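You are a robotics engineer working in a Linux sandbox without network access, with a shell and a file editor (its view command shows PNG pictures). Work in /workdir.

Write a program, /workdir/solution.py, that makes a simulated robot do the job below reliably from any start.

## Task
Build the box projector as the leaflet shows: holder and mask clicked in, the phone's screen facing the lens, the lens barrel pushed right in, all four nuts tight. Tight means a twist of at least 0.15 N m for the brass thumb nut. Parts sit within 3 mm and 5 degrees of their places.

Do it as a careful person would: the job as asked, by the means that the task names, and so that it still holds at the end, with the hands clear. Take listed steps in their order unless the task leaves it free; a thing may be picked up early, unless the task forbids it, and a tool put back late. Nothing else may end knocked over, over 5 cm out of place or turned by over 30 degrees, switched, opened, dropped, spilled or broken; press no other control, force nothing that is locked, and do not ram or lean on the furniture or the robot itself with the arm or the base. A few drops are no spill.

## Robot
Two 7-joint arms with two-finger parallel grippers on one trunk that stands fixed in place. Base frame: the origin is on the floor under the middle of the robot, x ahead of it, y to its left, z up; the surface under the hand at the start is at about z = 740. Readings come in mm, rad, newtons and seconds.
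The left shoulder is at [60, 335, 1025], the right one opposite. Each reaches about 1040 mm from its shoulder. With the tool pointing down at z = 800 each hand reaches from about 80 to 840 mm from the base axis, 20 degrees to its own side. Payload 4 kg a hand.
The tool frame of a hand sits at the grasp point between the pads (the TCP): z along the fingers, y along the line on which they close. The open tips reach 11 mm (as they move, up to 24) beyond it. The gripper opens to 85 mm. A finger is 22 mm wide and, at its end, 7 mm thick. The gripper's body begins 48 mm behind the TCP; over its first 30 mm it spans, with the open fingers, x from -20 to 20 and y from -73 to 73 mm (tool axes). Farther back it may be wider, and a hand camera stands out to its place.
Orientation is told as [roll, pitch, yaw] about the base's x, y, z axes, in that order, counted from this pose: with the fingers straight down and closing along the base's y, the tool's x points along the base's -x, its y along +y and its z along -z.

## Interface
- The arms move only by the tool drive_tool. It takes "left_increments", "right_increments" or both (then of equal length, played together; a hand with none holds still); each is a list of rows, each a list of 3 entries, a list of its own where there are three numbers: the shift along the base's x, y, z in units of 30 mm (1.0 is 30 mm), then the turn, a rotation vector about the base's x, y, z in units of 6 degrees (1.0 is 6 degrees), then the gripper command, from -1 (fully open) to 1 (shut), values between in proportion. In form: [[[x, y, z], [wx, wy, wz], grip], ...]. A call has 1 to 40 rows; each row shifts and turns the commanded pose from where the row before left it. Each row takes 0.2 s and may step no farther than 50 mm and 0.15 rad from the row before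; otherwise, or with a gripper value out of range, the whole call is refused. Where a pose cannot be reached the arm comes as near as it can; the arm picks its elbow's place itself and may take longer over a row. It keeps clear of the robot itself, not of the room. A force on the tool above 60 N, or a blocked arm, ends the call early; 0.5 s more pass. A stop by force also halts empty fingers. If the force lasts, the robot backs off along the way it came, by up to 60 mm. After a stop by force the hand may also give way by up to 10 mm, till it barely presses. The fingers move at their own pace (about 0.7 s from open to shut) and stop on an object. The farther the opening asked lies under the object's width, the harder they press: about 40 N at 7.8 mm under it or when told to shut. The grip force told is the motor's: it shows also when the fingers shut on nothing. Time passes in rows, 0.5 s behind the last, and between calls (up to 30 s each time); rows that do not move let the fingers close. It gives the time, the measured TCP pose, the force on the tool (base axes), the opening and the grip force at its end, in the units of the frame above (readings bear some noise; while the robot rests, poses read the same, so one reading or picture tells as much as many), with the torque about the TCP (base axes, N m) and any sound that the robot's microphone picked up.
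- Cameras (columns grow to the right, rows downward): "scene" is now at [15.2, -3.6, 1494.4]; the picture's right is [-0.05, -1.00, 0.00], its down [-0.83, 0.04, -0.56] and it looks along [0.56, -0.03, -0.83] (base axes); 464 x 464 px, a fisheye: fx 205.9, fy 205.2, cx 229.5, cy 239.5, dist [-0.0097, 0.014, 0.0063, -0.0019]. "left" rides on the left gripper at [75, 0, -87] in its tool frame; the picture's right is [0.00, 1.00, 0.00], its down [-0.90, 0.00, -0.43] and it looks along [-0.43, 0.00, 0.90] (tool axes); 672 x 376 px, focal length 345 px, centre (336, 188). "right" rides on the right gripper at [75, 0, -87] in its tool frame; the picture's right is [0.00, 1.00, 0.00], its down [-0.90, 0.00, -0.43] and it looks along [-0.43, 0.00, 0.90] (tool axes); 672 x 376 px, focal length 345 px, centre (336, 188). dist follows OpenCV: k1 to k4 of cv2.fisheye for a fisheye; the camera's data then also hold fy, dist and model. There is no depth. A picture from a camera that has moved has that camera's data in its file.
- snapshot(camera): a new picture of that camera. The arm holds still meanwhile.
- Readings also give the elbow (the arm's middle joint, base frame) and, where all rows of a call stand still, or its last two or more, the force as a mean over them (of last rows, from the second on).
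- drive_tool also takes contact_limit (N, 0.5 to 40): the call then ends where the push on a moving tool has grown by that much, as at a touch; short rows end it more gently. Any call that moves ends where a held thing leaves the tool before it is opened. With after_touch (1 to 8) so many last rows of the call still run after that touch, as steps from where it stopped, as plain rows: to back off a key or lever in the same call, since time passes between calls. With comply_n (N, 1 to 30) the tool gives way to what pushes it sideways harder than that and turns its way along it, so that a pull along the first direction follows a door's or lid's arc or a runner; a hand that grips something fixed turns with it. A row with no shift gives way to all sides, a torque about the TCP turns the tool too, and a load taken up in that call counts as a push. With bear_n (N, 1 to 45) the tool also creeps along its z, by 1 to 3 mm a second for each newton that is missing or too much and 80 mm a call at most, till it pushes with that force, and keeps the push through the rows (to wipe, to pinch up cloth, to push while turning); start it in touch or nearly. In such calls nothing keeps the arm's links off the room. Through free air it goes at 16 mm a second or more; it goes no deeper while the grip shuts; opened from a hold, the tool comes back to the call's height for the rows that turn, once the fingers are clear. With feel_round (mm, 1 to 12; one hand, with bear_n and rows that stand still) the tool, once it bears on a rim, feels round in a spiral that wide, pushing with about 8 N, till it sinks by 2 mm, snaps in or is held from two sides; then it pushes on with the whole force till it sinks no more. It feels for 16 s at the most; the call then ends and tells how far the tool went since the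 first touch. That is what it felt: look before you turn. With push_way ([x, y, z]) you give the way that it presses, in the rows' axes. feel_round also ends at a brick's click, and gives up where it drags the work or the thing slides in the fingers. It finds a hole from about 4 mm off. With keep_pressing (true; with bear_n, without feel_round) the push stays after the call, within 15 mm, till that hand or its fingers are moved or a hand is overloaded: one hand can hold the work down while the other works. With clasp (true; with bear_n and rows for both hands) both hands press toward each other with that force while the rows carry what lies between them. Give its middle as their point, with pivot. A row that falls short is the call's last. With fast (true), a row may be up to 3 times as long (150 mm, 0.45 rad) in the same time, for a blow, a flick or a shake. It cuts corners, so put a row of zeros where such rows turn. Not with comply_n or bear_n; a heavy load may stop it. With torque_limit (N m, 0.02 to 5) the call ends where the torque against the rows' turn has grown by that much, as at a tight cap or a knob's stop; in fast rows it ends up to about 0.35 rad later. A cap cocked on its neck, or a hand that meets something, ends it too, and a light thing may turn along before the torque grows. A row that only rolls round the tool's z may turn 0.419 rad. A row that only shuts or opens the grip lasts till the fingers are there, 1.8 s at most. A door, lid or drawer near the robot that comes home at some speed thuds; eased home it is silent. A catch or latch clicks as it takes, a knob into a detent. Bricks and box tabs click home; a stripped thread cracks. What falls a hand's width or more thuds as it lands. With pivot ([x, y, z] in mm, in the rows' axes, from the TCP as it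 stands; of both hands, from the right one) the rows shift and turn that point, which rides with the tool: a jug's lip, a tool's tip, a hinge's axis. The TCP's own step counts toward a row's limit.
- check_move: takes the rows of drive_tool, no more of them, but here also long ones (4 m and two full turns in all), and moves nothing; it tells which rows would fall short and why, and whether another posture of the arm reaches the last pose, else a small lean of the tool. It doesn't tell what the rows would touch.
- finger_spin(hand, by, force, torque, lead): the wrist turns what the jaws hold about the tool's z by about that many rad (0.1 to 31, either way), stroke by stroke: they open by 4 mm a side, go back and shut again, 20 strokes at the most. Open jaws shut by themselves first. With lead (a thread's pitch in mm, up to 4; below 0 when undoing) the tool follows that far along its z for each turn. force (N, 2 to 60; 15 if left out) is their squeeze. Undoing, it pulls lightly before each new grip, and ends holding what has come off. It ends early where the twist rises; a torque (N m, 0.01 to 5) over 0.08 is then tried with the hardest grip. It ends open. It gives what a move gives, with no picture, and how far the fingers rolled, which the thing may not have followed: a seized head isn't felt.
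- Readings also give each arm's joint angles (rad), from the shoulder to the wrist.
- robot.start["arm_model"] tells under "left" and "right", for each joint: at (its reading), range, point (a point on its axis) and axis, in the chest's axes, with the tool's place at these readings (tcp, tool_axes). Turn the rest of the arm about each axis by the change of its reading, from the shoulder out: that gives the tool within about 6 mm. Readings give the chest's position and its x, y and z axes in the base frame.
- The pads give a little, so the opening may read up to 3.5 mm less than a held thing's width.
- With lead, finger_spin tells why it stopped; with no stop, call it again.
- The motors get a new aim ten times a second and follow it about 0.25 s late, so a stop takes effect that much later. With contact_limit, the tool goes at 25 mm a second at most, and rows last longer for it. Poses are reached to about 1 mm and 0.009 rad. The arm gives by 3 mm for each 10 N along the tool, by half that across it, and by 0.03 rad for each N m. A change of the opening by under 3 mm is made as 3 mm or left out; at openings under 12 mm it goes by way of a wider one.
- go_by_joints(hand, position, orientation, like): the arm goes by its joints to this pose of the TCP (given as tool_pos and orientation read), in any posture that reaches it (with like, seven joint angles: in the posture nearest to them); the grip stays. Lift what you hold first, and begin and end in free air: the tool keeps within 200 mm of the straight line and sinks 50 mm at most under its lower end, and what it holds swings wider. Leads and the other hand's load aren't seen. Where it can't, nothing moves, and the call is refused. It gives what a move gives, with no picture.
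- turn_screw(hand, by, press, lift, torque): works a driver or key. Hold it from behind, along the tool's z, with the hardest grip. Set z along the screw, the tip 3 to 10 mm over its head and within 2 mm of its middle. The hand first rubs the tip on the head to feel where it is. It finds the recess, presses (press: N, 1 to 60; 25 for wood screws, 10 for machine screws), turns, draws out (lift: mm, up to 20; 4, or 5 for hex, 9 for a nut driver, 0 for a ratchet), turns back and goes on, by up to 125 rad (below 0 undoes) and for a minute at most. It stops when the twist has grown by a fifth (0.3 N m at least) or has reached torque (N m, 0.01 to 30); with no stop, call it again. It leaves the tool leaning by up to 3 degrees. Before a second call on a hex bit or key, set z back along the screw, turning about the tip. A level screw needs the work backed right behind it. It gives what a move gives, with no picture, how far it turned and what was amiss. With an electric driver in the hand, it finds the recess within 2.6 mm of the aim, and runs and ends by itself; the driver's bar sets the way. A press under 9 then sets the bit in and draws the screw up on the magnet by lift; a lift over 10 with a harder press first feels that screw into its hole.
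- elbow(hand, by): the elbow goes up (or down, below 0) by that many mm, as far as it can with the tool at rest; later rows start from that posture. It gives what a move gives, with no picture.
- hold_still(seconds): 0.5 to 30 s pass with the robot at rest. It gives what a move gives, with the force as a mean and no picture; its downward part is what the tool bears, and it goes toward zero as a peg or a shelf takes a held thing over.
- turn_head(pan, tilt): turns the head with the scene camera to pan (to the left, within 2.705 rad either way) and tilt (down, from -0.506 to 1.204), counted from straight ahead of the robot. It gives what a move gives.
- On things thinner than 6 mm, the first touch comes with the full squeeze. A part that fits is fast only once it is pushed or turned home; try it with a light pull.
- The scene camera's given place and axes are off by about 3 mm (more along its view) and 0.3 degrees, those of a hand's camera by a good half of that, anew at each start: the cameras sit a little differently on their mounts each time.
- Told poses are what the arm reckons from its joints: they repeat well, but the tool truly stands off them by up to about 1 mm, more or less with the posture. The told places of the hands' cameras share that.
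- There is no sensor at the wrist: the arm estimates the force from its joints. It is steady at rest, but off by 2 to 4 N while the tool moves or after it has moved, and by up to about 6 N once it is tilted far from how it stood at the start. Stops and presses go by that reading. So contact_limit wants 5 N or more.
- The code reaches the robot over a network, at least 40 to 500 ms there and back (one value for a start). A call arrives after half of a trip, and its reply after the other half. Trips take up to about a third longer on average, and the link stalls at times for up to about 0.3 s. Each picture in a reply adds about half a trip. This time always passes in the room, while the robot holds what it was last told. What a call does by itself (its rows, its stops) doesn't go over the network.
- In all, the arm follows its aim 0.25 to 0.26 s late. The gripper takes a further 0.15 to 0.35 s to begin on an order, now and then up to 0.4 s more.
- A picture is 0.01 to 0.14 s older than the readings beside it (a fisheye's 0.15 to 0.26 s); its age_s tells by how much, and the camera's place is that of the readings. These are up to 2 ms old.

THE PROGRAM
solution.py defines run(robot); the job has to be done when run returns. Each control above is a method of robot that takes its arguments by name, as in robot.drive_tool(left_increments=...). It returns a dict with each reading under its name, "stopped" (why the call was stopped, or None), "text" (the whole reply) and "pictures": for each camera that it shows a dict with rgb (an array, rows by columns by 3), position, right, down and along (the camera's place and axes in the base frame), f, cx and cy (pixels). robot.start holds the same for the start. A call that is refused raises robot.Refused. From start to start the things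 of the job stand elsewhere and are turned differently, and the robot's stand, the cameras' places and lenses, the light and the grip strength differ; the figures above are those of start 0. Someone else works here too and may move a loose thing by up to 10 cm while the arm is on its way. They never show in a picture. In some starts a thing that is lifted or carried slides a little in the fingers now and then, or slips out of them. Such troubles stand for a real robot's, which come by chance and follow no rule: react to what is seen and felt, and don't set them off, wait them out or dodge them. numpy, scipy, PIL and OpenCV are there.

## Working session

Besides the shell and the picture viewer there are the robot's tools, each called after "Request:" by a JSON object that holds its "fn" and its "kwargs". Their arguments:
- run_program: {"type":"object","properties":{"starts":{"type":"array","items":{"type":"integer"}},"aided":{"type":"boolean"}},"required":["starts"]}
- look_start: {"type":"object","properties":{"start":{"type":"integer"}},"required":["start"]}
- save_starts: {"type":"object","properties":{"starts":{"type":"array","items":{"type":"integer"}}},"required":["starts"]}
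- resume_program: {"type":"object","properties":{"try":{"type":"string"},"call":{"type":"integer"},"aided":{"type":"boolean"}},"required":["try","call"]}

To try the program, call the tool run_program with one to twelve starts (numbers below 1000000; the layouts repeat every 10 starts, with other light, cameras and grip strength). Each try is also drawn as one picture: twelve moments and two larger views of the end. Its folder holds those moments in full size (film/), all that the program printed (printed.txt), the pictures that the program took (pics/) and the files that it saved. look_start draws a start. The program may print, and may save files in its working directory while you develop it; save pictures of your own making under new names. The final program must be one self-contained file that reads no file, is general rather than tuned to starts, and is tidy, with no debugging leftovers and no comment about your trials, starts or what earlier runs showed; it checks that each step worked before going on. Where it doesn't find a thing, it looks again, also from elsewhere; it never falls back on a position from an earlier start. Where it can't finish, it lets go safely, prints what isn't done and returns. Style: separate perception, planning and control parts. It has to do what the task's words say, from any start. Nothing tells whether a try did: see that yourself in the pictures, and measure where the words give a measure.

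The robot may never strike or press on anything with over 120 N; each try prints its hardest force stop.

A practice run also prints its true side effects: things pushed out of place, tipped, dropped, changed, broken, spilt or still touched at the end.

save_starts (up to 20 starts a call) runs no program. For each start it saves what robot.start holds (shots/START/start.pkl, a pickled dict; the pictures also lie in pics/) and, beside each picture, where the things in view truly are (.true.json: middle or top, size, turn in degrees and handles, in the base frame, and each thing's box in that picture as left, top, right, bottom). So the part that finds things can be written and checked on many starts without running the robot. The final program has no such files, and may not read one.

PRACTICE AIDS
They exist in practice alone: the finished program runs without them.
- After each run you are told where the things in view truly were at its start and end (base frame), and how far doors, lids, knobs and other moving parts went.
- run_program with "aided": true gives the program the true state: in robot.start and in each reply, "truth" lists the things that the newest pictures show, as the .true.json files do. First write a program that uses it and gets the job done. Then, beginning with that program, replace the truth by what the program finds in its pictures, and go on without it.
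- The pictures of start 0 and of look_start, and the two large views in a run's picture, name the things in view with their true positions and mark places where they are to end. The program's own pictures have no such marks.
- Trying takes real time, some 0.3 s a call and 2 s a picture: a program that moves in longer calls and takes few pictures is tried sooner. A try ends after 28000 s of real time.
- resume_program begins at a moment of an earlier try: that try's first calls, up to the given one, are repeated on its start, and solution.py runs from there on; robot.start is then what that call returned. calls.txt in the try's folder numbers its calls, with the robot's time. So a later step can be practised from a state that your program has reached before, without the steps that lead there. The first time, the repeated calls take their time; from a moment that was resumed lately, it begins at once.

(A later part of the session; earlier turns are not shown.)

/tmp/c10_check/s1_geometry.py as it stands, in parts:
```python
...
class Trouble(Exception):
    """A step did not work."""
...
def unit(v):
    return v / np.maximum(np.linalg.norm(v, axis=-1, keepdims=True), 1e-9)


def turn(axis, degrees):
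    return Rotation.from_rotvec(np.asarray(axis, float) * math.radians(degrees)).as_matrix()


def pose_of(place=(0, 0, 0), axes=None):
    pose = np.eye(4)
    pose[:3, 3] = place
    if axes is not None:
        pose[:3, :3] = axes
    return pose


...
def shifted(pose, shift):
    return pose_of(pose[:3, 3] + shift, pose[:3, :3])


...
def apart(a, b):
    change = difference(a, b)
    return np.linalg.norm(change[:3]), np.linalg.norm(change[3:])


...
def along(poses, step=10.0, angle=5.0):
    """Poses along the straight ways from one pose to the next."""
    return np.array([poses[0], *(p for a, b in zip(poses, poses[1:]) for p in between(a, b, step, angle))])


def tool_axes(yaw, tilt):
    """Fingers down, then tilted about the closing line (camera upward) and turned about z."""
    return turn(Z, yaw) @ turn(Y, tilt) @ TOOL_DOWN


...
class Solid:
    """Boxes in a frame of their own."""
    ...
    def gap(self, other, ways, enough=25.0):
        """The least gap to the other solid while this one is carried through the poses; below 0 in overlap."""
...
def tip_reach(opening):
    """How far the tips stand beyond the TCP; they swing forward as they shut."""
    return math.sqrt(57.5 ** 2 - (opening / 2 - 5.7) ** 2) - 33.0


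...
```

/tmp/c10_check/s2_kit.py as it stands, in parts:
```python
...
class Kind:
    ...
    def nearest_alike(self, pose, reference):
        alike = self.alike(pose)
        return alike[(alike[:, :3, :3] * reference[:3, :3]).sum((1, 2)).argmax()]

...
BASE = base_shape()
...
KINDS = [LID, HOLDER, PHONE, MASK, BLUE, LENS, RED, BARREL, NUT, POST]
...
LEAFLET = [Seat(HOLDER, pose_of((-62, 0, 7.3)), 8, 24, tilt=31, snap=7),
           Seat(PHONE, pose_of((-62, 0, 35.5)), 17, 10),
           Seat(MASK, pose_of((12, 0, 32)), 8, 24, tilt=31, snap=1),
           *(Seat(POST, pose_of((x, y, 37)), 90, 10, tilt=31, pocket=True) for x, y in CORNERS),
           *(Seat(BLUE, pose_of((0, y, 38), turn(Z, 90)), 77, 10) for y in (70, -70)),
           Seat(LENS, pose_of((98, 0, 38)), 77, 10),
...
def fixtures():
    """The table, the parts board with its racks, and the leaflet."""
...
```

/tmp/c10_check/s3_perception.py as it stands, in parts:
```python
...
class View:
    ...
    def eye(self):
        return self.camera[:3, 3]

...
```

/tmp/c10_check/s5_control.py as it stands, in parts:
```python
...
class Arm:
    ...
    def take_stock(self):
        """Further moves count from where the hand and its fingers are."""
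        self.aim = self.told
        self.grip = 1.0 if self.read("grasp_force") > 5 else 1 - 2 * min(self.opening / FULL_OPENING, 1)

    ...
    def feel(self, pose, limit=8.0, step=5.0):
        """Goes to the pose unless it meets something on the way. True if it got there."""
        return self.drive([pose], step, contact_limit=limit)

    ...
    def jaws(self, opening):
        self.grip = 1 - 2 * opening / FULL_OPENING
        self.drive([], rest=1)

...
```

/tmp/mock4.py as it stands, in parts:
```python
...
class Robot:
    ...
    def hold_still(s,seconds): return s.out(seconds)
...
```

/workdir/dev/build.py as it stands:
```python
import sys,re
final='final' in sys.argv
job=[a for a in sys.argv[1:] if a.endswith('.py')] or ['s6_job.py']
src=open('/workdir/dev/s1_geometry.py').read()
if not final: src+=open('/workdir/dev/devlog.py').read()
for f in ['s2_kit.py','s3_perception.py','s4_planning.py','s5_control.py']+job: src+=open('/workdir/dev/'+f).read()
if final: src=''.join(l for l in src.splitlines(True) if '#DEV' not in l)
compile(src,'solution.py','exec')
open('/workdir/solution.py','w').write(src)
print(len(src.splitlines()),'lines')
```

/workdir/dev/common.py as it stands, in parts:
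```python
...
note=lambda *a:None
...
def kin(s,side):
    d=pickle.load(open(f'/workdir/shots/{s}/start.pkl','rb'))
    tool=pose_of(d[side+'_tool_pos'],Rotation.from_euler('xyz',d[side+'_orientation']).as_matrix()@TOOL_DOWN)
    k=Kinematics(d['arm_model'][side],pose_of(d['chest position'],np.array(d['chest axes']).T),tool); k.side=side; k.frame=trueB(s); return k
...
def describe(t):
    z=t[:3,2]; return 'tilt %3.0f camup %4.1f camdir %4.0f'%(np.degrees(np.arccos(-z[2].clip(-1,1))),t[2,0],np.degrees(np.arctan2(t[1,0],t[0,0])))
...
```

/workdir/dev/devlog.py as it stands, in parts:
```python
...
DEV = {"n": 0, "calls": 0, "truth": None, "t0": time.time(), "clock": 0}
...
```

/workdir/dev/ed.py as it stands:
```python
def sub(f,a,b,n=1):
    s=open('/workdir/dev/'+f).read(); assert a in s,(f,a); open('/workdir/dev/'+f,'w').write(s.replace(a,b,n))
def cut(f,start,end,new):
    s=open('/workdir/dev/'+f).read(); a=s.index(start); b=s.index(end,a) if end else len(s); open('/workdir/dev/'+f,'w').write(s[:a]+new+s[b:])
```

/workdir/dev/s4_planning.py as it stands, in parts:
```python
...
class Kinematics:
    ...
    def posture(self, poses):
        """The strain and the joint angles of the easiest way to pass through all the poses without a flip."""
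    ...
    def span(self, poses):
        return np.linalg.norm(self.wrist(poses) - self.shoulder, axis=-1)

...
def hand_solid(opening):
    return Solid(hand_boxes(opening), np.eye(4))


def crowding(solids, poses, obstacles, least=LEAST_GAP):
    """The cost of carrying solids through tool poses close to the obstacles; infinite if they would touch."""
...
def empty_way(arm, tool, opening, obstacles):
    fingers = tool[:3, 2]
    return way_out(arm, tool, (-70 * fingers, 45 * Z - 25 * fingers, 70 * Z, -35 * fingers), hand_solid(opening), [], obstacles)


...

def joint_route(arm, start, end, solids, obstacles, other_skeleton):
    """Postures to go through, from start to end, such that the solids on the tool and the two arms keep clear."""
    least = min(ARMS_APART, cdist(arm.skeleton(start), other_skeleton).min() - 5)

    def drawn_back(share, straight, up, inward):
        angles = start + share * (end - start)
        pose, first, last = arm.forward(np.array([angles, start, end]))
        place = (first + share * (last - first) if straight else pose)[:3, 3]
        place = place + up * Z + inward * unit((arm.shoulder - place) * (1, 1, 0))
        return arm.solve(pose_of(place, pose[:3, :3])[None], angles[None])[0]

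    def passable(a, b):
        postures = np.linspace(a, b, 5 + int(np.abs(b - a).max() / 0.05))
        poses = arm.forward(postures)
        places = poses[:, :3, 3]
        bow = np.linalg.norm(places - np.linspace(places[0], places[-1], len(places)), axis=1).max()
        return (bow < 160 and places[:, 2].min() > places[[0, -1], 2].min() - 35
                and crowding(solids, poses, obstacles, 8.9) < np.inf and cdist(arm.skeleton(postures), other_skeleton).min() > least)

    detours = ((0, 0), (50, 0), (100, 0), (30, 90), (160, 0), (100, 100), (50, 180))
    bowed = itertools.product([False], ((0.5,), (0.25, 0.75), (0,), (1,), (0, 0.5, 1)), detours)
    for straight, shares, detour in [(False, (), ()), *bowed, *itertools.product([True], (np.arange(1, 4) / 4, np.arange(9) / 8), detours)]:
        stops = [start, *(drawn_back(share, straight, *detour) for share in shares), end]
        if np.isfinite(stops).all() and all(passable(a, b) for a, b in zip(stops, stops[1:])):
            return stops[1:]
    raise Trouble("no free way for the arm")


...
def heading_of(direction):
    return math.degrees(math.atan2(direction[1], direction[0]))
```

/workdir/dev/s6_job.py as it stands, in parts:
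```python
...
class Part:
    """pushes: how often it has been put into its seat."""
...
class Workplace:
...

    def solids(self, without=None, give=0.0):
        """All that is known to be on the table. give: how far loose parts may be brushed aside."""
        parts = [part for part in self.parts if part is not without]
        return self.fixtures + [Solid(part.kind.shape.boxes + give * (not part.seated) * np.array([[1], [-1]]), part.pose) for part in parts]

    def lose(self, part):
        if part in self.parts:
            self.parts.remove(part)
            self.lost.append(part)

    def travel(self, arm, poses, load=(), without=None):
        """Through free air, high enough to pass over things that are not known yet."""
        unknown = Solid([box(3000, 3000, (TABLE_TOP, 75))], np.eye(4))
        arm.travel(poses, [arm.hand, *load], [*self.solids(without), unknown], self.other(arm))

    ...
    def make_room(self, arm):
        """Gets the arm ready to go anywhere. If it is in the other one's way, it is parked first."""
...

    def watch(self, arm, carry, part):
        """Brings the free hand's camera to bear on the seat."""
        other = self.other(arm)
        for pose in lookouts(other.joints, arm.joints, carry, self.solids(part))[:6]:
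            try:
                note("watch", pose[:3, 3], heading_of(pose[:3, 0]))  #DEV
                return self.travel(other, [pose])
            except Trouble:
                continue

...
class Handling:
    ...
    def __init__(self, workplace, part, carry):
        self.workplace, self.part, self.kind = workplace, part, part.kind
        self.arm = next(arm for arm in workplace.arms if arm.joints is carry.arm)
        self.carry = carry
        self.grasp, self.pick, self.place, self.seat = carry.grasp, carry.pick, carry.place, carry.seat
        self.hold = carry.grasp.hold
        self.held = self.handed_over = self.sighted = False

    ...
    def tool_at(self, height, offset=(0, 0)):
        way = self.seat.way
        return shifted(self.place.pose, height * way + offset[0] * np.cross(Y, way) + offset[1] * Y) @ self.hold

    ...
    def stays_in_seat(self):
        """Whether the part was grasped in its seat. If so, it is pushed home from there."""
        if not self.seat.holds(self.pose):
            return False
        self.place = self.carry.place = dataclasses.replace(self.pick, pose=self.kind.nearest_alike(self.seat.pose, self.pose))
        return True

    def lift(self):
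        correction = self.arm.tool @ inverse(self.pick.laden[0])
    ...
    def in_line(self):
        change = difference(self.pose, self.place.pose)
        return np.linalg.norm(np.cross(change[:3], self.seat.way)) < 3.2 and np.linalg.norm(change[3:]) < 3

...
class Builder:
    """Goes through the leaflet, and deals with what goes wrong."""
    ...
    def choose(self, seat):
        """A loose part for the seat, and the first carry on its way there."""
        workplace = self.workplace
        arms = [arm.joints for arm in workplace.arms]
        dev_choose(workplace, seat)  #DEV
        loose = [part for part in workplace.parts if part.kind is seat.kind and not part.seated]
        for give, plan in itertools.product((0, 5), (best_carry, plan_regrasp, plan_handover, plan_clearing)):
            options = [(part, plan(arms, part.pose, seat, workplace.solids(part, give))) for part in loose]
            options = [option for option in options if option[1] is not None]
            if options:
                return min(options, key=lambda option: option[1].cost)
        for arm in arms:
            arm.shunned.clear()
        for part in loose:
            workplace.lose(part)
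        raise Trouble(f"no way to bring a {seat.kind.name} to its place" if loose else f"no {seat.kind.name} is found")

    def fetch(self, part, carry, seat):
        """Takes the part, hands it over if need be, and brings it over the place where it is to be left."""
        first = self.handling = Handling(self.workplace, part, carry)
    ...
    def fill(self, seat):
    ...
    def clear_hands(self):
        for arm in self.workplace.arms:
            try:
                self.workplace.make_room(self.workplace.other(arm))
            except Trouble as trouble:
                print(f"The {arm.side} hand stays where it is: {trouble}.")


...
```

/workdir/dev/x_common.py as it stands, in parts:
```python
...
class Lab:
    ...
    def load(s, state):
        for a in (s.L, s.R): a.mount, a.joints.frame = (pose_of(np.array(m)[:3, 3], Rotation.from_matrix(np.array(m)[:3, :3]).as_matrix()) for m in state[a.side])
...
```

```bash
cd /workdir/dev; cat t_s2.py; cat common.py | head -60; cat mockall; ls ../runs/021_start143 | grep -v '^v' | tr '\n' ' '
```

```text
from common import *
import common
d=pickle.load(open('/workdir/runs/020_start204/c024.pkl','rb'))
R,L=kin(4,'right'),kin(4,'left')
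L.frame,R.frame=d['frames']
K={k.name:k for k in KINDS}
parts=[(K[n],p,s) for n,p,s in d['parts']]
nut=[p for k,p,s in parts if not s][0]
print(nut)
obst=[Solid(BASE.boxes,np.eye(4)),*fixtures()]+[Solid(k.shape.boxes,p) for k,p,s in parts if s]
seat=LEAFLET[d['seat']]
c=plan_regrasp([L,R],nut,seat,obst)
print(c.cost,c.arm.side,[t[:3,3] for t in c.pick.empty],describe(c.pick.empty[0]))
q=np.array([0.96,1.0,-0.19,0.79,0.34,1.72,0.46])
t=R.forward(q)[0]; print('start',t[:3,3],describe(t), hand_solid(40).corners(t)[:,2].min())
st,ang=R.posture(np.array(c.pick.empty[::-1]+c.pick.laden[1:])); print(st,ang[0])
ps=R.forward(np.linspace(q,ang[0],12))
for p in ps: print(p[:3,3],describe(p),hand_solid(c.pick.opening).corners(p)[:,2].min(),[round(hand_solid(c.pick.opening).gap(o,p[None],30),1) for o in obst if hand_solid(c.pick.opening).gap(o,p[None],30)<12])
import pickle,os
note=lambda *a:None
for _f in ['s1_geometry.py','s2_kit.py','s3_perception.py','s4_planning.py','s5_control.py','s6_job.py']:
    if os.path.exists('/workdir/dev/'+_f): exec(compile(open('/workdir/dev/'+_f).read(),_f,'exec'))
leaflet_steps=lambda:list(LEAFLET)
from v import load,sheet,rect,bgr
np.set_printoptions(precision=2,suppress=True,linewidth=200)
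BASES={0:(560,55),1:(610,155),2:(560,-45),3:(610,105),4:(560,55),5:(610,155),6:(610,5),7:(610,55),8:(610,155),9:(560,5)}
def trueB(s): return pose_of((*BASES[s%10],761),turn(Z,-90))
def camera_pose(p): return pose_of(p['position'],camera_axes(p))
def on_tool(s,side):
    d=pickle.load(open(f'/workdir/shots/{s}/start.pkl','rb'))
    tool=pose_of(d[side+'_tool_pos'],Rotation.from_euler('xyz',d[side+'_orientation']).as_matrix()@TOOL_DOWN)
    return inverse(tool)@camera_pose(d['pictures'][side])
ME=pickle.load(open('/workdir/dev/me.pkl','rb'))
def vw(s,n,run='007_start%d',side=None):
    p=load(run%s if '%' in run else run,n); side=side or p.get('side','left')
    ot=on_tool(s,side); v=View(p,inverse(trueB(s))@camera_pose(p)@inverse(ot),ot@ME[s,side[0].upper()],p.get('opening',85)); v.truth=p.get('truth'); return v
def draw(shape,pose,view,screens=(),s=2,im=None,col=(0,255,0)):
    if im is None: im=cv2.resize(view.rgb[...,::-1],None,fx=s,fy=s,interpolation=cv2.INTER_CUBIC)
    e,px,n=visible_edges(shape,pose,view,screens)
    for u in px: cv2.circle(im,(int(round((u[0]+.5)*s-.5)),int(round((u[1]+.5)*s-.5))),0 if s<2 else 1,col,-1)
    return im
def zoom(shape,pose,view,w=440,h=330,screens=()):
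    e,px,n=visible_edges(shape,pose,view,screens)
    lo,hi=px.min(0)-8,px.max(0)+8; s=min(w/(hi-lo)[0],h/(hi-lo)[1],6); c=(lo+hi)/2
    M=np.array([[s,0,w/2-s*c[0]],[0,s,h/2-s*c[1]]]); im=cv2.warpAffine(view.rgb[...,::-1].copy(),M,(w,h),flags=cv2.INTER_CUBIC)
    for u in px@M[:,:2].T+M[:,2]: cv2.circle(im,(int(round(u[0])),int(round(u[1]))),1,(0,255,0),-1)
    return im
def kin(s,side):
    d=pickle.load(open(f'/workdir/shots/{s}/start.pkl','rb'))
    tool=pose_of(d[side+'_tool_pos'],Rotation.from_euler('xyz',d[side+'_orientation']).as_matrix()@TOOL_DOWN)
    k=Kinematics(d['arm_model'][side],pose_of(d['chest position'],np.array(d['chest axes']).T),tool); k.side=side; k.frame=trueB(s); return k
def true_parts(s):
    """approximate poses in B from the saved truth"""
    tr={}
    for n in ['Ls0','Ls1','Ls2','Ls3','Lc0']:
        for t in load('007_start%d'%s,n)['truth']: tr[(t['name'],tuple(t['centre']))]=t
    out=[]; iB=inverse(trueB(s))
    for (n,c),t in tr.items():
        k=POST if 'post' in n else NUT if 'nut' in n else LID if 'lid' in n else HOLDER if 'holder' in n else None
        if k is None: continue
        R=turn(Z,t['yaw'])
        if k is POST and t['tilt']==90: R=R@turn(X,90)
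        if k is HOLDER and t['tilt']==90: R=R@turn(Y,90)
        out.append((k,iB@pose_of(c,R)))
    if s==0: out.append((NUT,iB@pose_of((690,233,756))))
    if s==8: out.append((NUT,iB@pose_of((708,323,756))))
    for k in (PHONE,MASK,BLUE,RED,LENS,BARREL): out+=[(k,r) for r in k.racks]
    return out
def describe(t):
    z=t[:3,2]; return 'tilt %3.0f camup %4.1f camdir %4.0f'%(np.degrees(np.arccos(-z[2].clip(-1,1))),t[2,0],np.degrees(np.arctan2(t[1,0],t[0,0])))
def lv(run,n):
    p=load(run,'v%03d'%n); v=View(p,p['tool'],p['mount'],p['opening'],p.get('wood',USUAL_WOOD)); v.truth=p['truth']; v.frame=p['frame']; v.side=p['side']; return v
#!/bin/bash
one(){ i=$1; mkdir -p /tmp/m$i; sed "s#/tmp/mock#/tmp/m$i#g" /workdir/dev/mock.py > /tmp/mock$i.py; echo "$i: $(python /tmp/mock$i.py $i 2>&1 | tail -5 | tr '\n' ' ') watches $(grep -c watch /tmp/m$i/log.txt) carries $(grep -c CARRY /tmp/m$i/log.txt) $(grep 'TROUBLE\|GAVE' /tmp/m$i/log.txt | head -3)"; }
export -f one; echo ${@:-0 1 2 3 4 5 6 7 8 9} | tr ' ' '\n' | xargs -P2 -I{} bash -c 'one {}'
c001.pkl c002.pkl c003.pkl c004.pkl c005.pkl c006.pkl c007.pkl c008.pkl c009.pkl c010.pkl c011.pkl c012.pkl c013.pkl c014.pkl c015.pkl c016.pkl c017.pkl c018.pkl c019.pkl c020.pkl c021.pkl c022.pkl c023.pkl c024.pkl calls.txt film film.png log.txt pics printed.txt solution.py 
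```

```bash
cd /workdir/dev; cat > e22.py <<'EOF'
from ed import *
sub('s4_planning.py',"def joint_route(arm, start, end,",'''def plan_shove(arms, part, obstacles):
    """For a solid that no grasp fits: an arm whose shut fingers can push it to where there is more room, with their
    way from free air to behind the part and on to the end of the push; or None."""
    hand, centre = hand_solid(0), part.pose[:3, 3]

    def hindrance(shift):
        slide = along([pose_of(4 * Z + 10 * unit(shift)), pose_of(4 * Z + shift)])
        rubbing = sum(max(-part.gap(obstacle, slide, 1.0), 0) for obstacle in obstacles)
        narrowness = sum(15 - part.gap(obstacle, slide[-1:], 15.0) for obstacle in obstacles)
        return rubbing + narrowness / 10 + np.linalg.norm((centre + shift)[:2] - (0, -200)) / 50

    shifts = [length * turn(Z, heading) @ X for heading in range(0, 360, 15) for length in (70, 130)]
    for shift in sorted(shifts, key=hindrance)[:16]:
        way, corners = unit(shift), part.corners()
        behind = centre + (((corners - centre) @ way).min() - 25) * way
        for level, tilt, yaw in itertools.product(np.arange(corners[:, 2].min() + 2, corners[:, 2].max() - 2, 3), (0, 25), range(0, 360, 90)):
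            axes = tool_axes(heading_of(way) + yaw, tilt)
            start = pose_of(np.r_[behind[:2], level] - tip_reach(0) * axes[:, 2], axes)
            stroke = along([start, shifted(start, shift + 20 * way)])
            if hand.gap(part, stroke[:8]) > -2 or crowding([hand], stroke, obstacles) == np.inf:
                continue
            for arm in sorted(arms, key=lambda arm: arm.span(start)):
                poses = empty_way(arm, start, 0, [*obstacles, part])[1][::-1]
                if poses and arm.posture(np.array([*poses, stroke[-1]]))[0] < 12:
                    return arm, [*poses, stroke[-1]]
    return None


def joint_route(arm, start, end,''')
sub('s6_job.py',"    def watch(self, arm, carry, part):",'''    def shove(self, part):
        """Pushes a part out of a place where no grasp fits it."""
        plan = plan_shove([arm.joints for arm in self.arms], part.solid, self.solids(part))
        note("SHOVE", part.kind.name, plan and [pose[:3, 3] for pose in plan[1]])  #DEV
        if plan is not None:
            arm, poses = self.arm_with(plan[0]), plan[1]
            self.make_room(arm)
            arm.jaws(0)
            self.travel(arm, poses)
            for pose in poses[1:]:
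                if not arm.feel(pose, 15):
                    break
            arm.feel(shifted(arm.tool, (poses[1] - poses[2])[:3, 3]), 15)

    def watch(self, arm, carry, part):''')
sub('s6_job.py',"    def solids(self, without=None, give=0.0):",'''    def arm_with(self, joints):
        return self.left if joints is self.left.joints else self.right

    def solids(self, without=None, give=0.0):''')
sub('s6_job.py',"next(arm for arm in workplace.arms if arm.joints is carry.arm)","workplace.arm_with(carry.arm)")
sub('s6_job.py',"""        for part in loose:
            workplace.lose(part)
        raise Trouble(f"no way""","""        for part in loose:
            if any(earlier.kind is part.kind and apart(earlier.pose, part.pose)[0] < 10 for earlier in workplace.lost):
                with contextlib.suppress(Trouble):
                    workplace.shove(part)
            workplace.lose(part)
        raise Trouble(f"no way""")
sub('s6_job.py','''        """A loose part for the seat, and the first carry on its way there."""''','''        """A loose part for the seat, and the first carry on its way there. If there is none, the parts are looked
        for anew; those that a second look has found in the same place are first pushed out of it."""''')
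sub('s6_job.py',"""self.kind.nearest_alike(self.seat.pose, self.pose))
        return True""","""self.kind.nearest_alike(self.seat.pose, self.pose))
        if not self.in_line():
            self.arm.feel(self.tool_at(self.height), 20)
        return True""")
sub('s6_job.py',"If so, it is pushed home from there.","If so, it is set straight, to be pushed home from there.")
EOF
python e22.py; python build.py
cat > t_sh.py <<'EOF'
from common import *
import sys,time,glob
K={k.name:k for k in KINDS}
for run,lay in (('021_start143',3),('021_start150',0)):
    f=sorted(glob.glob(f'/workdir/runs/{run}/c0*.pkl'))
    for fn in f[-11:][::3]:
        d=pickle.load(open(fn,'rb'))
        R,L=kin(lay,'right'),kin(lay,'left'); L.frame,R.frame=d['frames']
        seat=LEAFLET[d['seat']]
        parts=[(K[n],p,s) for n,p,s in d['parts']]
        mine=[p for k,p,s in parts if not s and k is seat.kind]
        if not mine: print(fn,'none'); continue
        obst=[Solid(BASE.boxes,np.eye(4)),*fixtures()]+[Solid(k.shape.boxes,p) for k,p,s in parts if p is not mine[0]]
        t=time.time(); pl=plan_shove([L,R],Solid(seat.kind.shape.boxes,mine[0]),obst)
        print(fn,seat.kind.name,mine[0][:3,3],mine[0][:3,0],'%.1fs'%(time.time()-t))
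        if pl: print('   ',pl[0].side,[p[:3,3].round() for p in pl[1]],describe(pl[1][-1]))
EOF
OMP_NUM_THREADS=1 python t_sh.py; ./lg 021 143 | grep -n 'choose\|TROUBLE' | tail -24 | head -8;  ./lg 021 150 | grep -n 'choose\|TROUBLE' | head -10
```

```text
2455 lines
/workdir/runs/021_start143/c014.pkl lens panel [350.45  54.45  20.91] [ 0.09 -0.61  0.79] 7.0s
    right [array([443.,  54., 138.]), array([443.,  54.,  84.]), array([443.,  54.,  14.]), array([293.,  54.,  14.])] tilt   0 camup  0.0 camdir   90
/workdir/runs/021_start143/c017.pkl lens panel [350.24  54.2   20.97] [ 0.09 -0.61  0.78] 7.4s
    right [array([443.,  54., 138.]), array([443.,  54.,  84.]), array([443.,  54.,  14.]), array([293.,  54.,  14.])] tilt   0 camup  0.0 camdir   90
/workdir/runs/021_start143/c020.pkl lens panel [350.2   54.37  21.05] [ 0.09 -0.61  0.79] 7.1s
    right [array([443.,  54., 138.]), array([443.,  54.,  84.]), array([443.,  54.,  14.]), array([293.,  54.,  14.])] tilt   0 camup  0.0 camdir   90
/workdir/runs/021_start143/c023.pkl lens panel [350.22  54.36  20.89] [ 0.09 -0.61  0.79] 7.0s
    right [array([443.,  54., 138.]), array([443.,  54.,  84.]), array([443.,  54.,  14.]), array([293.,  54.,  14.])] tilt   0 camup  0.0 camdir   90
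/workdir/runs/021_start150/c003.pkl phone [ 94.07 108.41  -1.59] [-0.   -0.21 -0.98] 0.2s
    right [array([181., 108., 138.]), array([181., 108.,  85.]), array([181., 108.,  15.]), array([ 91., 108.,  15.])] tilt   0 camup  0.0 camdir   90
/workdir/runs/021_start150/c006.pkl phone [ 94.8  108.42  -0.68] [-0.01 -0.2  -0.98] 0.2s
    right [array([182., 108., 138.]), array([182., 108.,  86.]), array([182., 108.,  16.]), array([ 92., 108.,  16.])] tilt   0 camup  0.0 camdir   90
/workdir/runs/021_start150/c009.pkl phone [ 94.62 108.75  -0.93] [-0.01 -0.2  -0.98] 0.1s
    right [array([182., 109., 138.]), array([182., 109.,  85.]), array([182., 109.,  15.]), array([ 92., 109.,  15.])] tilt   0 camup  0.0 camdir   90
/workdir/runs/021_start150/c012.pkl phone [ 94.8  108.48  -1.06] [-0.   -0.21 -0.98] 0.1s
    right [array([182., 108., 138.]), array([182., 108.,  85.]), array([182., 108.,  15.]), array([ 92., 108.,  15.])] tilt   0 camup  0.0 camdir   90
659:[518 1227 2796 289] . choose c013
676:[533 1259 2842 290] TROUBLE the arm was stopped on its way: stopped (right hand): the held thing left the tool; the commanded pose is now the measured one
694:[552 1301 2903 297] . choose c014
695:[552 1301 2983 357] TROUBLE no way to bring a lens panel to its place
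721:[583 1398 3044 367] . choose c015
722:[583 1398 3159 438] TROUBLE no way to bring a lens panel to its place
749:[615 1495 3228 447] . choose c016
750:[615 1495 3352 522] TROUBLE no way to bring a lens panel to its place
75:[66 173 965 142] . choose c001
113:[95 267 1094 150] . choose c002
133:[112 309 1154 153] TROUBLE the phone is not in the fingers
151:[131 350 1248 172] . choose c003
152:[131 350 1311 197] TROUBLE no way to bring a phone to its place
178:[162 446 1468 222] . choose c004
179:[162 446 1527 246] TROUBLE no way to bring a phone to its place
206:[194 541 1645 271] . choose c005
207:[194 541 1702 300] TROUBLE no way to bring a phone to its place
234:[226 637 1800 314] . choose c006
```

Request:
{"fn": "save_starts", "kwargs": {"starts": [143,150,155]}}

```text
shots/143: start.pkl, pics/000_scene.true.json, pics/000_right.true.json, pics/000_left.true.json
shots/150: start.pkl, pics/000_scene.true.json, pics/000_right.true.json, pics/000_left.true.json
shots/155: start.pkl, pics/000_scene.true.json, pics/000_right.true.json, pics/000_left.true.json
```

```bash
cd /workdir/dev; sed -n 550,554p ../runs/021_start143/calls.txt | cut -c1-150; sed -n 129,133p ../runs/021_start150/calls.txt | cut -c1-150; sed -n 501,505p ../runs/021_start155/calls.txt | cut -c1-150; grep -n 'choose' ../runs/021_start155/log.txt | grep '\[503'; cp ../solution.py /tmp/sol_dev.py
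```

```text
550 1298.9 s go_by_joints
551 1300.7 s hold_still
552 1301.1 s snapshot
553 1341.5 s go_by_joints
554 1343.2 s hold_still
129 348.3 s go_by_joints
130 349.9 s hold_still
131 350.2 s snapshot
132 390.1 s go_by_joints
133 391.8 s hold_still
501 1094.3 s go_by_joints
502 1095.9 s hold_still
503 1096.2 s snapshot
504 1110.0 s go_by_joints
505 1111.7 s drive_tool
649:[503 1096 2648 272]   . choose c013
```

```bash
cd /workdir/dev; cat > mkresume.py <<'EOF'
import pickle,base64,glob,sys,zlib,os
import numpy as np
cases=[a.split(':') for a in sys.argv[1:]]   # run:start:dump:clock
out={}
for run,start,dump,clock in cases:
    d=f'/workdir/runs/{run}_start{start}'
    s=pickle.load(open(f'/workdir/shots/{start}/start.pkl','rb'))
    s={k:v for k,v in s.items() if k!='truth'}
    s['pictures']={k:{a:(np.array(b).tolist() if a!='rgb' else None) for a,b in p.items()} for k,p in s['pictures'].items()}
    c=pickle.load(open(f'{d}/{dump}.pkl','rb'))
    cams={}
    for f in sorted(glob.glob(d+'/v0[12]*.pkl')):
        v=pickle.load(open(f,'rb')); cams[v['side']]=(v['mount'],v['wood'])
    out[float(clock)]=dict(start=s,c=c,cams=cams)
blob=base64.b64encode(zlib.compress(pickle.dumps(out))).decode()
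open('s7_resume.py','w').write('''

import base64, zlib
CASES = pickle.loads(zlib.decompress(base64.b64decode("%s")))
class Proxy:
    def __init__(self, robot, start): self.robot, self.start = robot, start
    def __getattr__(self, name): return getattr(self.robot, name)
def run(robot):
    now = robot.hold_still(seconds=0.5)
    case = CASES[min(CASES, key=lambda t: abs(t - now["clock"]))]
    DEV.update(aided=True, drops={})
    builder = Builder(Proxy(robot, case["start"]))
    w = builder.workplace
    w.link.readings = now
    K = {k.name: k for k in KINDS}
    w.parts = [Part(K[n], p, s) for n, p, s in case["c"]["parts"]]
    for arm, frame in zip(w.arms, case["c"]["frames"]):
        arm.take_stock(); arm.joints.frame = frame; arm.mount, arm.wood = case["cams"][arm.side]
    builder.left_to_do = LEAFLET[case["c"]["seat"]:]
    try:
        for seat in builder.left_to_do[:2]:
            builder.fill(seat)
            print("done", seat.kind.name)
    except Trouble as trouble:
        print("Stopped", trouble)
    builder.clear_hands()
''' % blob)
EOF
python mkresume.py 021:143:c014:1301 021:150:c003:350 021:155:c013:1096 && python build.py s6_job.py s7_resume.py
```

```text
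2481 lines
```

Request:
{"fn": "resume_program", "kwargs": {"try": "021_start150", "call": 131, "aided": true}}

```text
start 150: the program ran to its end; ended at 744 s after 153 calls; force stops 0; side effects: none; picture: runs/023_start150/film.png
truly, at the start (base frame, mm): white phone middle [715.0, -50.0, 778.0], turned 180.0 degrees; grooved corner post middle [394.0, 454.0, 750.0], turned -84.0 degrees; grooved corner post middle [410.0, 411.0, 780.0], turned 63.0 degrees; grooved corner post middle [539.0, 504.0, 789.0], turned 108.0 degrees; grooved corner post middle [342.0, 140.0, 780.0], turned 80.0 degrees; long blue panel middle [736.0, -280.0, 787.0], turned -90.0 degrees; long blue panel middle [692.0, -280.0, 787.0], turned -90.0 degrees; plain red panel middle [646.0, -310.0, 787.0], turned -90.0 degrees; red lens panel middle [575.0, -310.0, 787.0], turned -90.0 degrees; lens barrel middle [511.0, -170.0, 782.0], turned -90.0 degrees; projector lid middle [662.0, 377.0, 761.0], turned -90.0 degrees; teal phone holder middle [710.0, 130.0, 765.0], turned 0.0 degrees; black light mask middle [492.0, -310.0, 790.0], turned 0.0 degrees; brass thumb nut middle [480.0, 266.0, 756.0], turned -54.0 degrees; brass thumb nut middle [526.0, 323.0, 756.0], turned 13.0 degrees; brass thumb nut middle [645.0, 204.0, 756.0], turned -167.0 degrees
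truly, at the end (base frame, mm): white phone middle [560.0, 118.0, 797.0], turned 93.0 degrees; grooved corner post middle [394.0, 454.0, 750.0], turned -84.0 degrees; grooved corner post middle [410.0, 411.0, 780.0], turned 63.0 degrees; grooved corner post middle [539.0, 505.0, 789.0], turned 108.0 degrees; grooved corner post middle [342.0, 140.0, 780.0], turned 80.0 degrees; long blue panel middle [737.0, -278.0, 787.0], turned -90.0 degrees; long blue panel middle [693.0, -278.0, 787.0], turned -90.0 degrees; plain red panel middle [647.0, -309.0, 787.0], turned -90.0 degrees; red lens panel middle [576.0, -309.0, 787.0], turned -90.0 degrees; lens barrel middle [512.0, -169.0, 782.0], turned -90.0 degrees; projector lid middle [662.0, 379.0, 761.0], turned -90.0 degrees; teal phone holder middle [560.0, 118.0, 768.0], turned 90.0 degrees; black light mask middle [560.0, 44.0, 793.0], turned -90.0 degrees
Trying again: no way to bring a phone to its place.
Trying again: no way to bring a phone to its place.
done phone
done mask
```

```bash
cd /workdir/dev; ls ../runs | tail -3; ./lg 023 150 | grep -v '] \. ' | cut -c1-200 | grep -v anchor | head -50; grep -A16 SHOVE ../runs/023_start150/log.txt | cut -c1-220
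```

```text
021_start154
021_start155
023_start150
[0 0 215 15] TROUBLE no way to bring a phone to its place
[31 430 262 19] rack phone [np.float64(0.29), np.float64(0.27)] 566 [0. 1.77 -0.02 -0.55 -0. 1.02]
[31 430 270 28] climbed [([94.0, 109.0, 1.0], np.float64(5.39)), ([83.0, 107.0, 17.0], np.float64(3.63)), ([102.0, 211.0, 14.0], np.float64(2.1)), ([77.0, 202.0, 21.0], np.float64(2.09)), ([-121.0, 20
[31 430 272 30] fits [([95.0, 109.0, -1.0], np.float64(0.8)), ([95.0, 109.0, -1.0], np.float64(0.77)), ([95.0, 109.0, -7.0], np.float64(0.51)), ([105.0, 157.0, 17.0], np.float64(0.29)), ([105.0, 154.0
[31 430 272 30] detected phone [94.71 108.57 -1.05] [-0.98 -0. 0.21] q 0.80 593
[31 430 286 44] SHOVE phone [array([181.75, 108.57, 138.22]), array([181.75, 108.57, 84.99]), array([181.75, 108.57, 14.99]), array([91.75, 108.57, 14.99])]
[38 484 316 44] TROUBLE no way to bring a phone to its place
[71 546 355 48] rack phone [np.float64(0.34), np.float64(0.26)] 566 [0.01 1.9 -0.01 -1.23 0. 0.85]
[71 546 364 57] climbed [([33.0, 115.0, -2.0], np.float64(5.34)), ([30.0, 114.0, 5.0], np.float64(4.81)), ([-97.0, 209.0, 14.0], np.float64(2.27)), ([67.0, 109.0, 4.0], np.float64(2.24)), ([-82.0, 208
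[71 546 367 60] fits [([33.0, 115.0, -2.0], np.float64(0.76)), ([33.0, 115.0, -2.0], np.float64(0.76)), ([33.0, 115.0, -7.0], np.float64(0.48)), ([105.0, 157.0, 17.0], np.float64(0.34)), ([9.0, 116.0,
[71 546 367 60] detected phone [32.8 114.95 -1.77] [-0.98 0.01 -0.19] q 0.76 414
[71 546 368 61] CARRY phone left [32.8 114.95 -1.05] -> [55.31 -150. 214.] cost 27.1 58 onward
[76 576 382 61] approach phone [0.22 -0.68 -0.44 -0.42 -0.12 0.2] q 0.99 80 TRUE-fit [1. -0.3 -0.5] yaw -1.0 tilt 168
[79 581 385 61] approach phone [0.23 -0.8 -0.29 -0.9 -0.3 0.25] q 0.99 155 TRUE-fit [1. -0.2 -0.7] yaw -1.0 tilt 168
[90 603 406 62] sight phone slid [0.37 -0.04 -0.94 0.31 0.88 -0.32] off [0.37 0.06 -2.78 0.7 0.98 -0.11] q 0.74 210 TRUE-fit [0.3 -0.1 -0.2] yaw -83.0 tilt 134
[98 628 427 63] watch [-198.75 44.95 190.61] 165.00000000000003
[103 638 437 64] sight phone slid [0.17 -0.94 -0.68 0.03 -0.1 -0.02] off [0.35 -0.01 107.33 0.11 -0.2 -0.02] q 0.78 276 TRUE-fit [-0.3 0. 0.2] yaw 107.0 tilt 90
[107 646 444 65] sight phone slid [0. -0.03 -0.05 0.04 0.2 -0.1] off [-0.24 0.43 22.72 -0.17 0.5 -0.14] q 0.93 264 TRUE-fit [-0.8 -0.4 -0.2] yaw -47.0 tilt 90
[109 650 446 65] slide to 12 at [0.36 -0.18 11.72 0. -0.01 -0.09] F [0.6, 2.0, 0.7]
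[110 654 450 65] slide to -9.0 at [-0.54 0.3 0.52 0. -0.01 -0.09] F [0.5, 0.4, 0.5]
[113 655 455 65] sight phone slid [0.2 -0.01 0.05 -0.06 -0.08 -0.11] off [-0.3 0.39 0.43 -0.07 -0.3 -0.13] q 0.91 215 TRUE-fit [-0.7 -0.4 0.1] yaw 90.0 tilt 90
[118 662 462 66] HOME phone [0.41 -0.65 0.28 -0.04 -0.16 -0.02] q 0.85 322 TRUE-fit [0. -1. 0.5] yaw 89.0 tilt 90
[118 662 463 67] CARRY mask right [365.05 -66.96 29.07] -> [12. 0. 32.] cost 0.6 5 
[124 680 472 67] approach mask [0.2 0.19 0.03 -0.08 0. -0.06] q 0.76 266 TRUE-fit [-0.3 -0.2 -0.1] yaw 0.0 tilt 0
[127 685 475 67] approach mask [0.43 0.04 0.05 -0.25 0.01 -0.07] q 0.70 511 TRUE-fit [-0.5 -0.1 -0.1] yaw 0.0 tilt 0
[132 699 486 67] watch [-167.67 0. 190.61] 180.0
[137 709 494 68] sight mask slid [0.11 -0.04 -0.32 0.05 -0.02 0.] off [0.13 0.52 121.9 0.4 -0. 0.1] q 0.81 475 TRUE-fit [-1.1 0.5 0.1] yaw -90.0 tilt 0
[141 717 501 69] sight mask slid [0.17 -0.32 0.77 0.5 -0.02 0.08] off [-0.27 -0.09 14.99 0.39 -0.25 0.18] q 0.81 409 TRUE-fit [-0.7 0.1 -1.] yaw -90.0 tilt 0
[143 721 504 69] slide to 3 at [0.09 -0. 2.5 -0.18 0.15 0.18] F [-1.1, 1.5, 1.0]
[144 725 509 69] slide to -17.4 at [-0.27 -0.36 0.89 0.22 0.09 0.07] F [-1.0, 0.4, 0.1]
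[149 730 514 70] HOME mask [0.07 -0.05 -0.06 0.03 -0.04 0.] q 0.86 508 TRUE-fit [0. 0. 0.] yaw -90.0 tilt 0
[31 430 286 44] SHOVE phone [array([181.75, 108.57, 138.22]), array([181.75, 108.57,  84.99]), array([181.75, 108.57,  14.99]), array([ 91.75, 108.57,  14.99])]
[32 464 300 44]   . go_by l dq 0.01 [380.1, 560.1, 1060.0] F [0.3, -1.0, 1.7] T [0.21, -0.08, -0.24] o 85.2 q [-1.1   0.26 -0.61  1.56  0.15  1.36  0.47] 
[33 466 301 44]   . drive r  [380.7, -560.1, 1060.4] F [0.9, 1.5, -1.7] T [0.01, 0.16, -0.03] o 0.0 q [-1.08  0.26 -0.59  1.56  0.15  1.37  0.47] 
[34 470 303 44]   . go_by r dq 0.05 [669.1, -125.1, 899.5] F [-0.5, -0.3, -0.3] T [0.22, -0.03, -0.08] o 0.0 q [ 0.13  0.99 -0.55  0.85  0.46  1.4  -0.54] 
[35 473 305 44]   . drive r {'contact_limit': 15} [668.6, -125.7, 846.3] F [-1.0, 0.4, -0.8] T [0.04, -0.05, -0.05] o 0.0 q [ 0.12  1.03 -0.53  0.94  0.47  1.28 -0.56] 
[36 477 307 44]   . drive r {'contact_limit': 15} [668.8, -125.7, 776.6] F [1.2, 1.3, 0.8] T [-0.18, 0.07, 0.16] o 0.0 q [ 0.12  1.11 -0.52  1.    0.52  1.15 -0.59] 
[37 481 313 44]   . drive r {'contact_limit': 15} [668.6, -52.2, 776.7] F [-2.3, 1.7, -0.9] T [-0.07, -0.36, -0.04] o 0.0 q [ 0.26  1.18 -0.5   0.83  0.49  1.23 -0.65] ['stopped in row 18 (right hand): the force on the t
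[38 484 316 44]   . drive r {'contact_limit': 15} [668.9, -52.2, 846.5] F [-0.3, 2.5, -2.2] T [-0.24, -0.09, -0.1] o 0.0 q [ 0.27  1.1  -0.5   0.76  0.46  1.36 -0.62] 
[38 484 316 44] TROUBLE no way to bring a phone to its place
[39 487 317 44]   . drive r  [669.1, -51.9, 916.5] F [-0.1, 0.4, -0.4] T [-0.05, -0.11, -0.01] o 0.0 q [ 0.3   1.05 -0.5   0.62  0.43  1.53 -0.58] 
[40 488 318 44]   . drive r  [669.1, -51.8, 916.5] F [0.0, 0.4, -0.4] T [-0.04, -0.09, 0.0] o 85.2 q [ 0.3   1.05 -0.5   0.62  0.43  1.53 -0.58] 
[41 491 319 44]   . go_by r dq 0.06 [631.9, -94.5, 1000.6] F [-0.9, 4.7, -2.0] T [-0.37, -0.12, -0.26] o 85.2 q [ 0.16  0.57 -0.55  1.41  0.66  0.94 -0.91] 
[43 493 321 44]   . look r v010
[44 496 322 44]   . go_by r dq 0.01 [631.6, -293.7, 1001.0] F [-0.3, 2.5, 0.1] T [-0.24, 0.13, -0.24] o 85.2 q [-0.34  0.46 -0.61  1.61  0.48  0.75 -0.46] 
[46 497 323 44]   . look r v011
[47 500 325 44]   . go_by r dq 0.02 [431.7, -293.8, 1000.4] F [-1.0, 1.9, 0.5] T [-0.11, 0.06, -0.09] o 85.2 q [-0.48 -0.05 -0.58  2.17  0.03  0.58 -0.13] 
[49 502 326 44]   . look r v012
```

Request:
{"fn": "resume_program", "kwargs": {"try": "021_start143", "call": 552, "aided": true}}

```text
start 143: the program ran to its end; ended at 1756 s after 167 calls; force stops 0; side effects: none; picture: runs/024_start143/film.png
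truly, at the start (base frame, mm): white phone middle [765.0, 0.0, 778.0], turned 180.0 degrees; grooved corner post middle [550.0, 517.0, 789.0], turned -90.0 degrees; grooved corner post middle [491.0, 502.0, 780.0], turned 16.0 degrees; grooved corner post middle [481.0, 423.0, 780.0], turned -157.0 degrees; grooved corner post middle [388.0, 171.0, 780.0], turned -162.0 degrees; long blue panel middle [786.0, -230.0, 787.0], turned -90.0 degrees; long blue panel middle [742.0, -230.0, 787.0], turned -90.0 degrees; plain red panel middle [696.0, -260.0, 787.0], turned -90.0 degrees; red lens panel middle [625.0, -260.0, 787.0], turned -90.0 degrees; lens barrel middle [561.0, -120.0, 782.0], turned -90.0 degrees; projector lid middle [714.0, 505.0, 761.0], turned 52.0 degrees; teal phone holder middle [760.0, 180.0, 765.0], turned 0.0 degrees; black light mask middle [542.0, -260.0, 790.0], turned 0.0 degrees; brass thumb nut middle [591.0, 283.0, 756.0], turned -147.0 degrees; brass thumb nut middle [652.0, 273.0, 756.0], turned -90.0 degrees; brass thumb nut middle [674.0, 335.0, 756.0], turned 90.0 degrees
truly, at the end (base frame, mm): white phone middle [611.0, 167.0, 797.0], turned -86.0 degrees; grooved corner post middle [680.0, 7.0, 798.0], turned -90.0 degrees; grooved corner post middle [681.0, 203.0, 798.0], turned -90.0 degrees; grooved corner post middle [540.0, 203.0, 798.0], turned -180.0 degrees; grooved corner post middle [540.0, 7.0, 798.0], turned 180.0 degrees; long blue panel middle [540.0, 105.0, 799.0], turned -90.0 degrees; long blue panel middle [680.0, 105.0, 799.0], turned -90.0 degrees; plain red panel middle [610.0, 204.0, 799.0], turned 180.0 degrees; red lens panel middle [609.0, 6.0, 799.0], turned -180.0 degrees; lens barrel middle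 [561.0, -120.0, 782.0], turned -90.0 degrees; projector lid middle [714.0, 505.0, 761.0], turned 52.0 degrees; black light mask middle [610.0, 93.0, 793.0], turned 90.0 degrees; brass thumb nut middle [591.0, 283.0, 756.0], turned -147.0 degrees; brass thumb nut middle [652.0, 273.0, 756.0], turned -90.0 degrees
Trying again: no way to bring a lens panel to its place.
Trying again: no way to bring a lens panel to its place.
done lens panel
done plain red panel
```

```bash
cd /workdir/dev; ./lg 024 143 | grep -v '] \. ' | cut -c1-200 | grep  'SHOVE\|detected\|CARRY\|HOME\|TROUBLE\|RETRY' | head -50
```

```text
[0 0 821 64] TROUBLE no way to bring a lens panel to its place
[31 1401 875 73] detected lens panel [350.31 54.29 20.64] [0.79 0.14 -0.6] q 0.82 580
[31 1401 945 143] SHOVE lens panel [array([442.71, 54.29, 138.22]), array([442.71, 54.29, 84.22]), array([442.71, 54.29, 14.22]), array([292.71, 54.29, 14.22])]
[38 1459 978 144] TROUBLE no way to bring a lens panel to its place
[71 1524 1024 154] detected lens panel [222.27 63.48 -5.42] [1. 0. 0.] q 0.90 1069
[71 1524 1030 160] CARRY lens panel left [222.27 63.48 -4.88] -> [105.93 -150. 214.] cost 17.8 76 onward
[123 1653 1170 164] HOME lens panel [0.6 -0.53 0.23 -0.26 0.05 -0.04] q 0.80 263 TRUE-fit [1. -1. 0.] yaw -180.0 tilt 180
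[123 1653 1171 165] CARRY plain red panel right [365.04 85.73 26.] -> [-98. 0. 38.] cost 3.9 4 
[162 1738 1265 169] HOME plain red panel [-0.16 0. 0.04 -0.12 -0.25 -0.27] q 0.86 156 TRUE-fit [-1. 0. 0.] yaw 180.0 tilt 0
```

Request:
{"fn": "resume_program", "kwargs": {"try": "021_start155", "call": 503, "aided": true}}

```text
start 155: the program ran to its end; ended at 1441 s after 199 calls; force stops 0; side effects: none; picture: runs/025_start155/film.png
truly, at the start (base frame, mm): white phone middle [765.0, 50.0, 778.0], turned 180.0 degrees; grooved corner post middle [463.0, 477.0, 780.0], turned 153.0 degrees; grooved corner post middle [550.0, 511.0, 789.0], turned -90.0 degrees; grooved corner post middle [473.0, 574.0, 780.0], turned -176.0 degrees; grooved corner post middle [602.0, 422.0, 789.0], turned 154.0 degrees; long blue panel middle [786.0, -180.0, 787.0], turned -90.0 degrees; long blue panel middle [742.0, -180.0, 787.0], turned -90.0 degrees; plain red panel middle [696.0, -210.0, 787.0], turned -90.0 degrees; red lens panel middle [625.0, -210.0, 787.0], turned -90.0 degrees; lens barrel middle [561.0, -70.0, 782.0], turned -90.0 degrees; projector lid middle [712.0, 477.0, 761.0], turned -90.0 degrees; teal phone holder middle [781.0, 303.0, 765.0], turned -3.0 degrees; black light mask middle [542.0, -210.0, 790.0], turned 0.0 degrees; brass thumb nut middle [501.0, 374.0, 751.0], turned 158.0 degrees; brass thumb nut middle [575.0, 335.0, 756.0], turned 126.0 degrees; brass thumb nut middle [652.0, 323.0, 756.0], turned -90.0 degrees
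truly, at the end (base frame, mm): white phone middle [610.0, 217.0, 799.0], turned -90.0 degrees; grooved corner post middle [539.0, 253.0, 798.0], turned 90.0 degrees; grooved corner post middle [679.0, 253.0, 798.0], turned -180.0 degrees; grooved corner post middle [540.0, 57.0, 805.0], turned 89.0 degrees; grooved corner post middle [680.0, 57.0, 805.0], turned -179.0 degrees; long blue panel middle [540.0, 154.0, 802.0], turned -90.0 degrees; long blue panel middle [680.0, 155.0, 802.0], turned -90.0 degrees; plain red panel middle [609.0, 253.0, 799.0], turned -180.0 degrees; red lens panel middle [610.0, 57.0, 806.0], turned -180.0 degrees; lens barrel middle [561.0, -70.0, 782.0], turned -90.0 degrees; projector lid middle [712.0, 477.0, 761.0], turned -90.0 degrees; teal phone holder middle [610.0, 216.0, 770.0], turned 90.0 degrees; black light mask middle [610.0, 142.0, 797.0], turned 90.0 degrees; brass thumb nut middle [501.0, 374.0, 751.0], turned 160.0 degrees; brass thumb nut middle [575.0, 335.0, 756.0], turned 126.0 degrees; brass thumb nut middle [652.0, 323.0, 756.0], turned -90.0 degrees
done lens panel
done plain red panel
```

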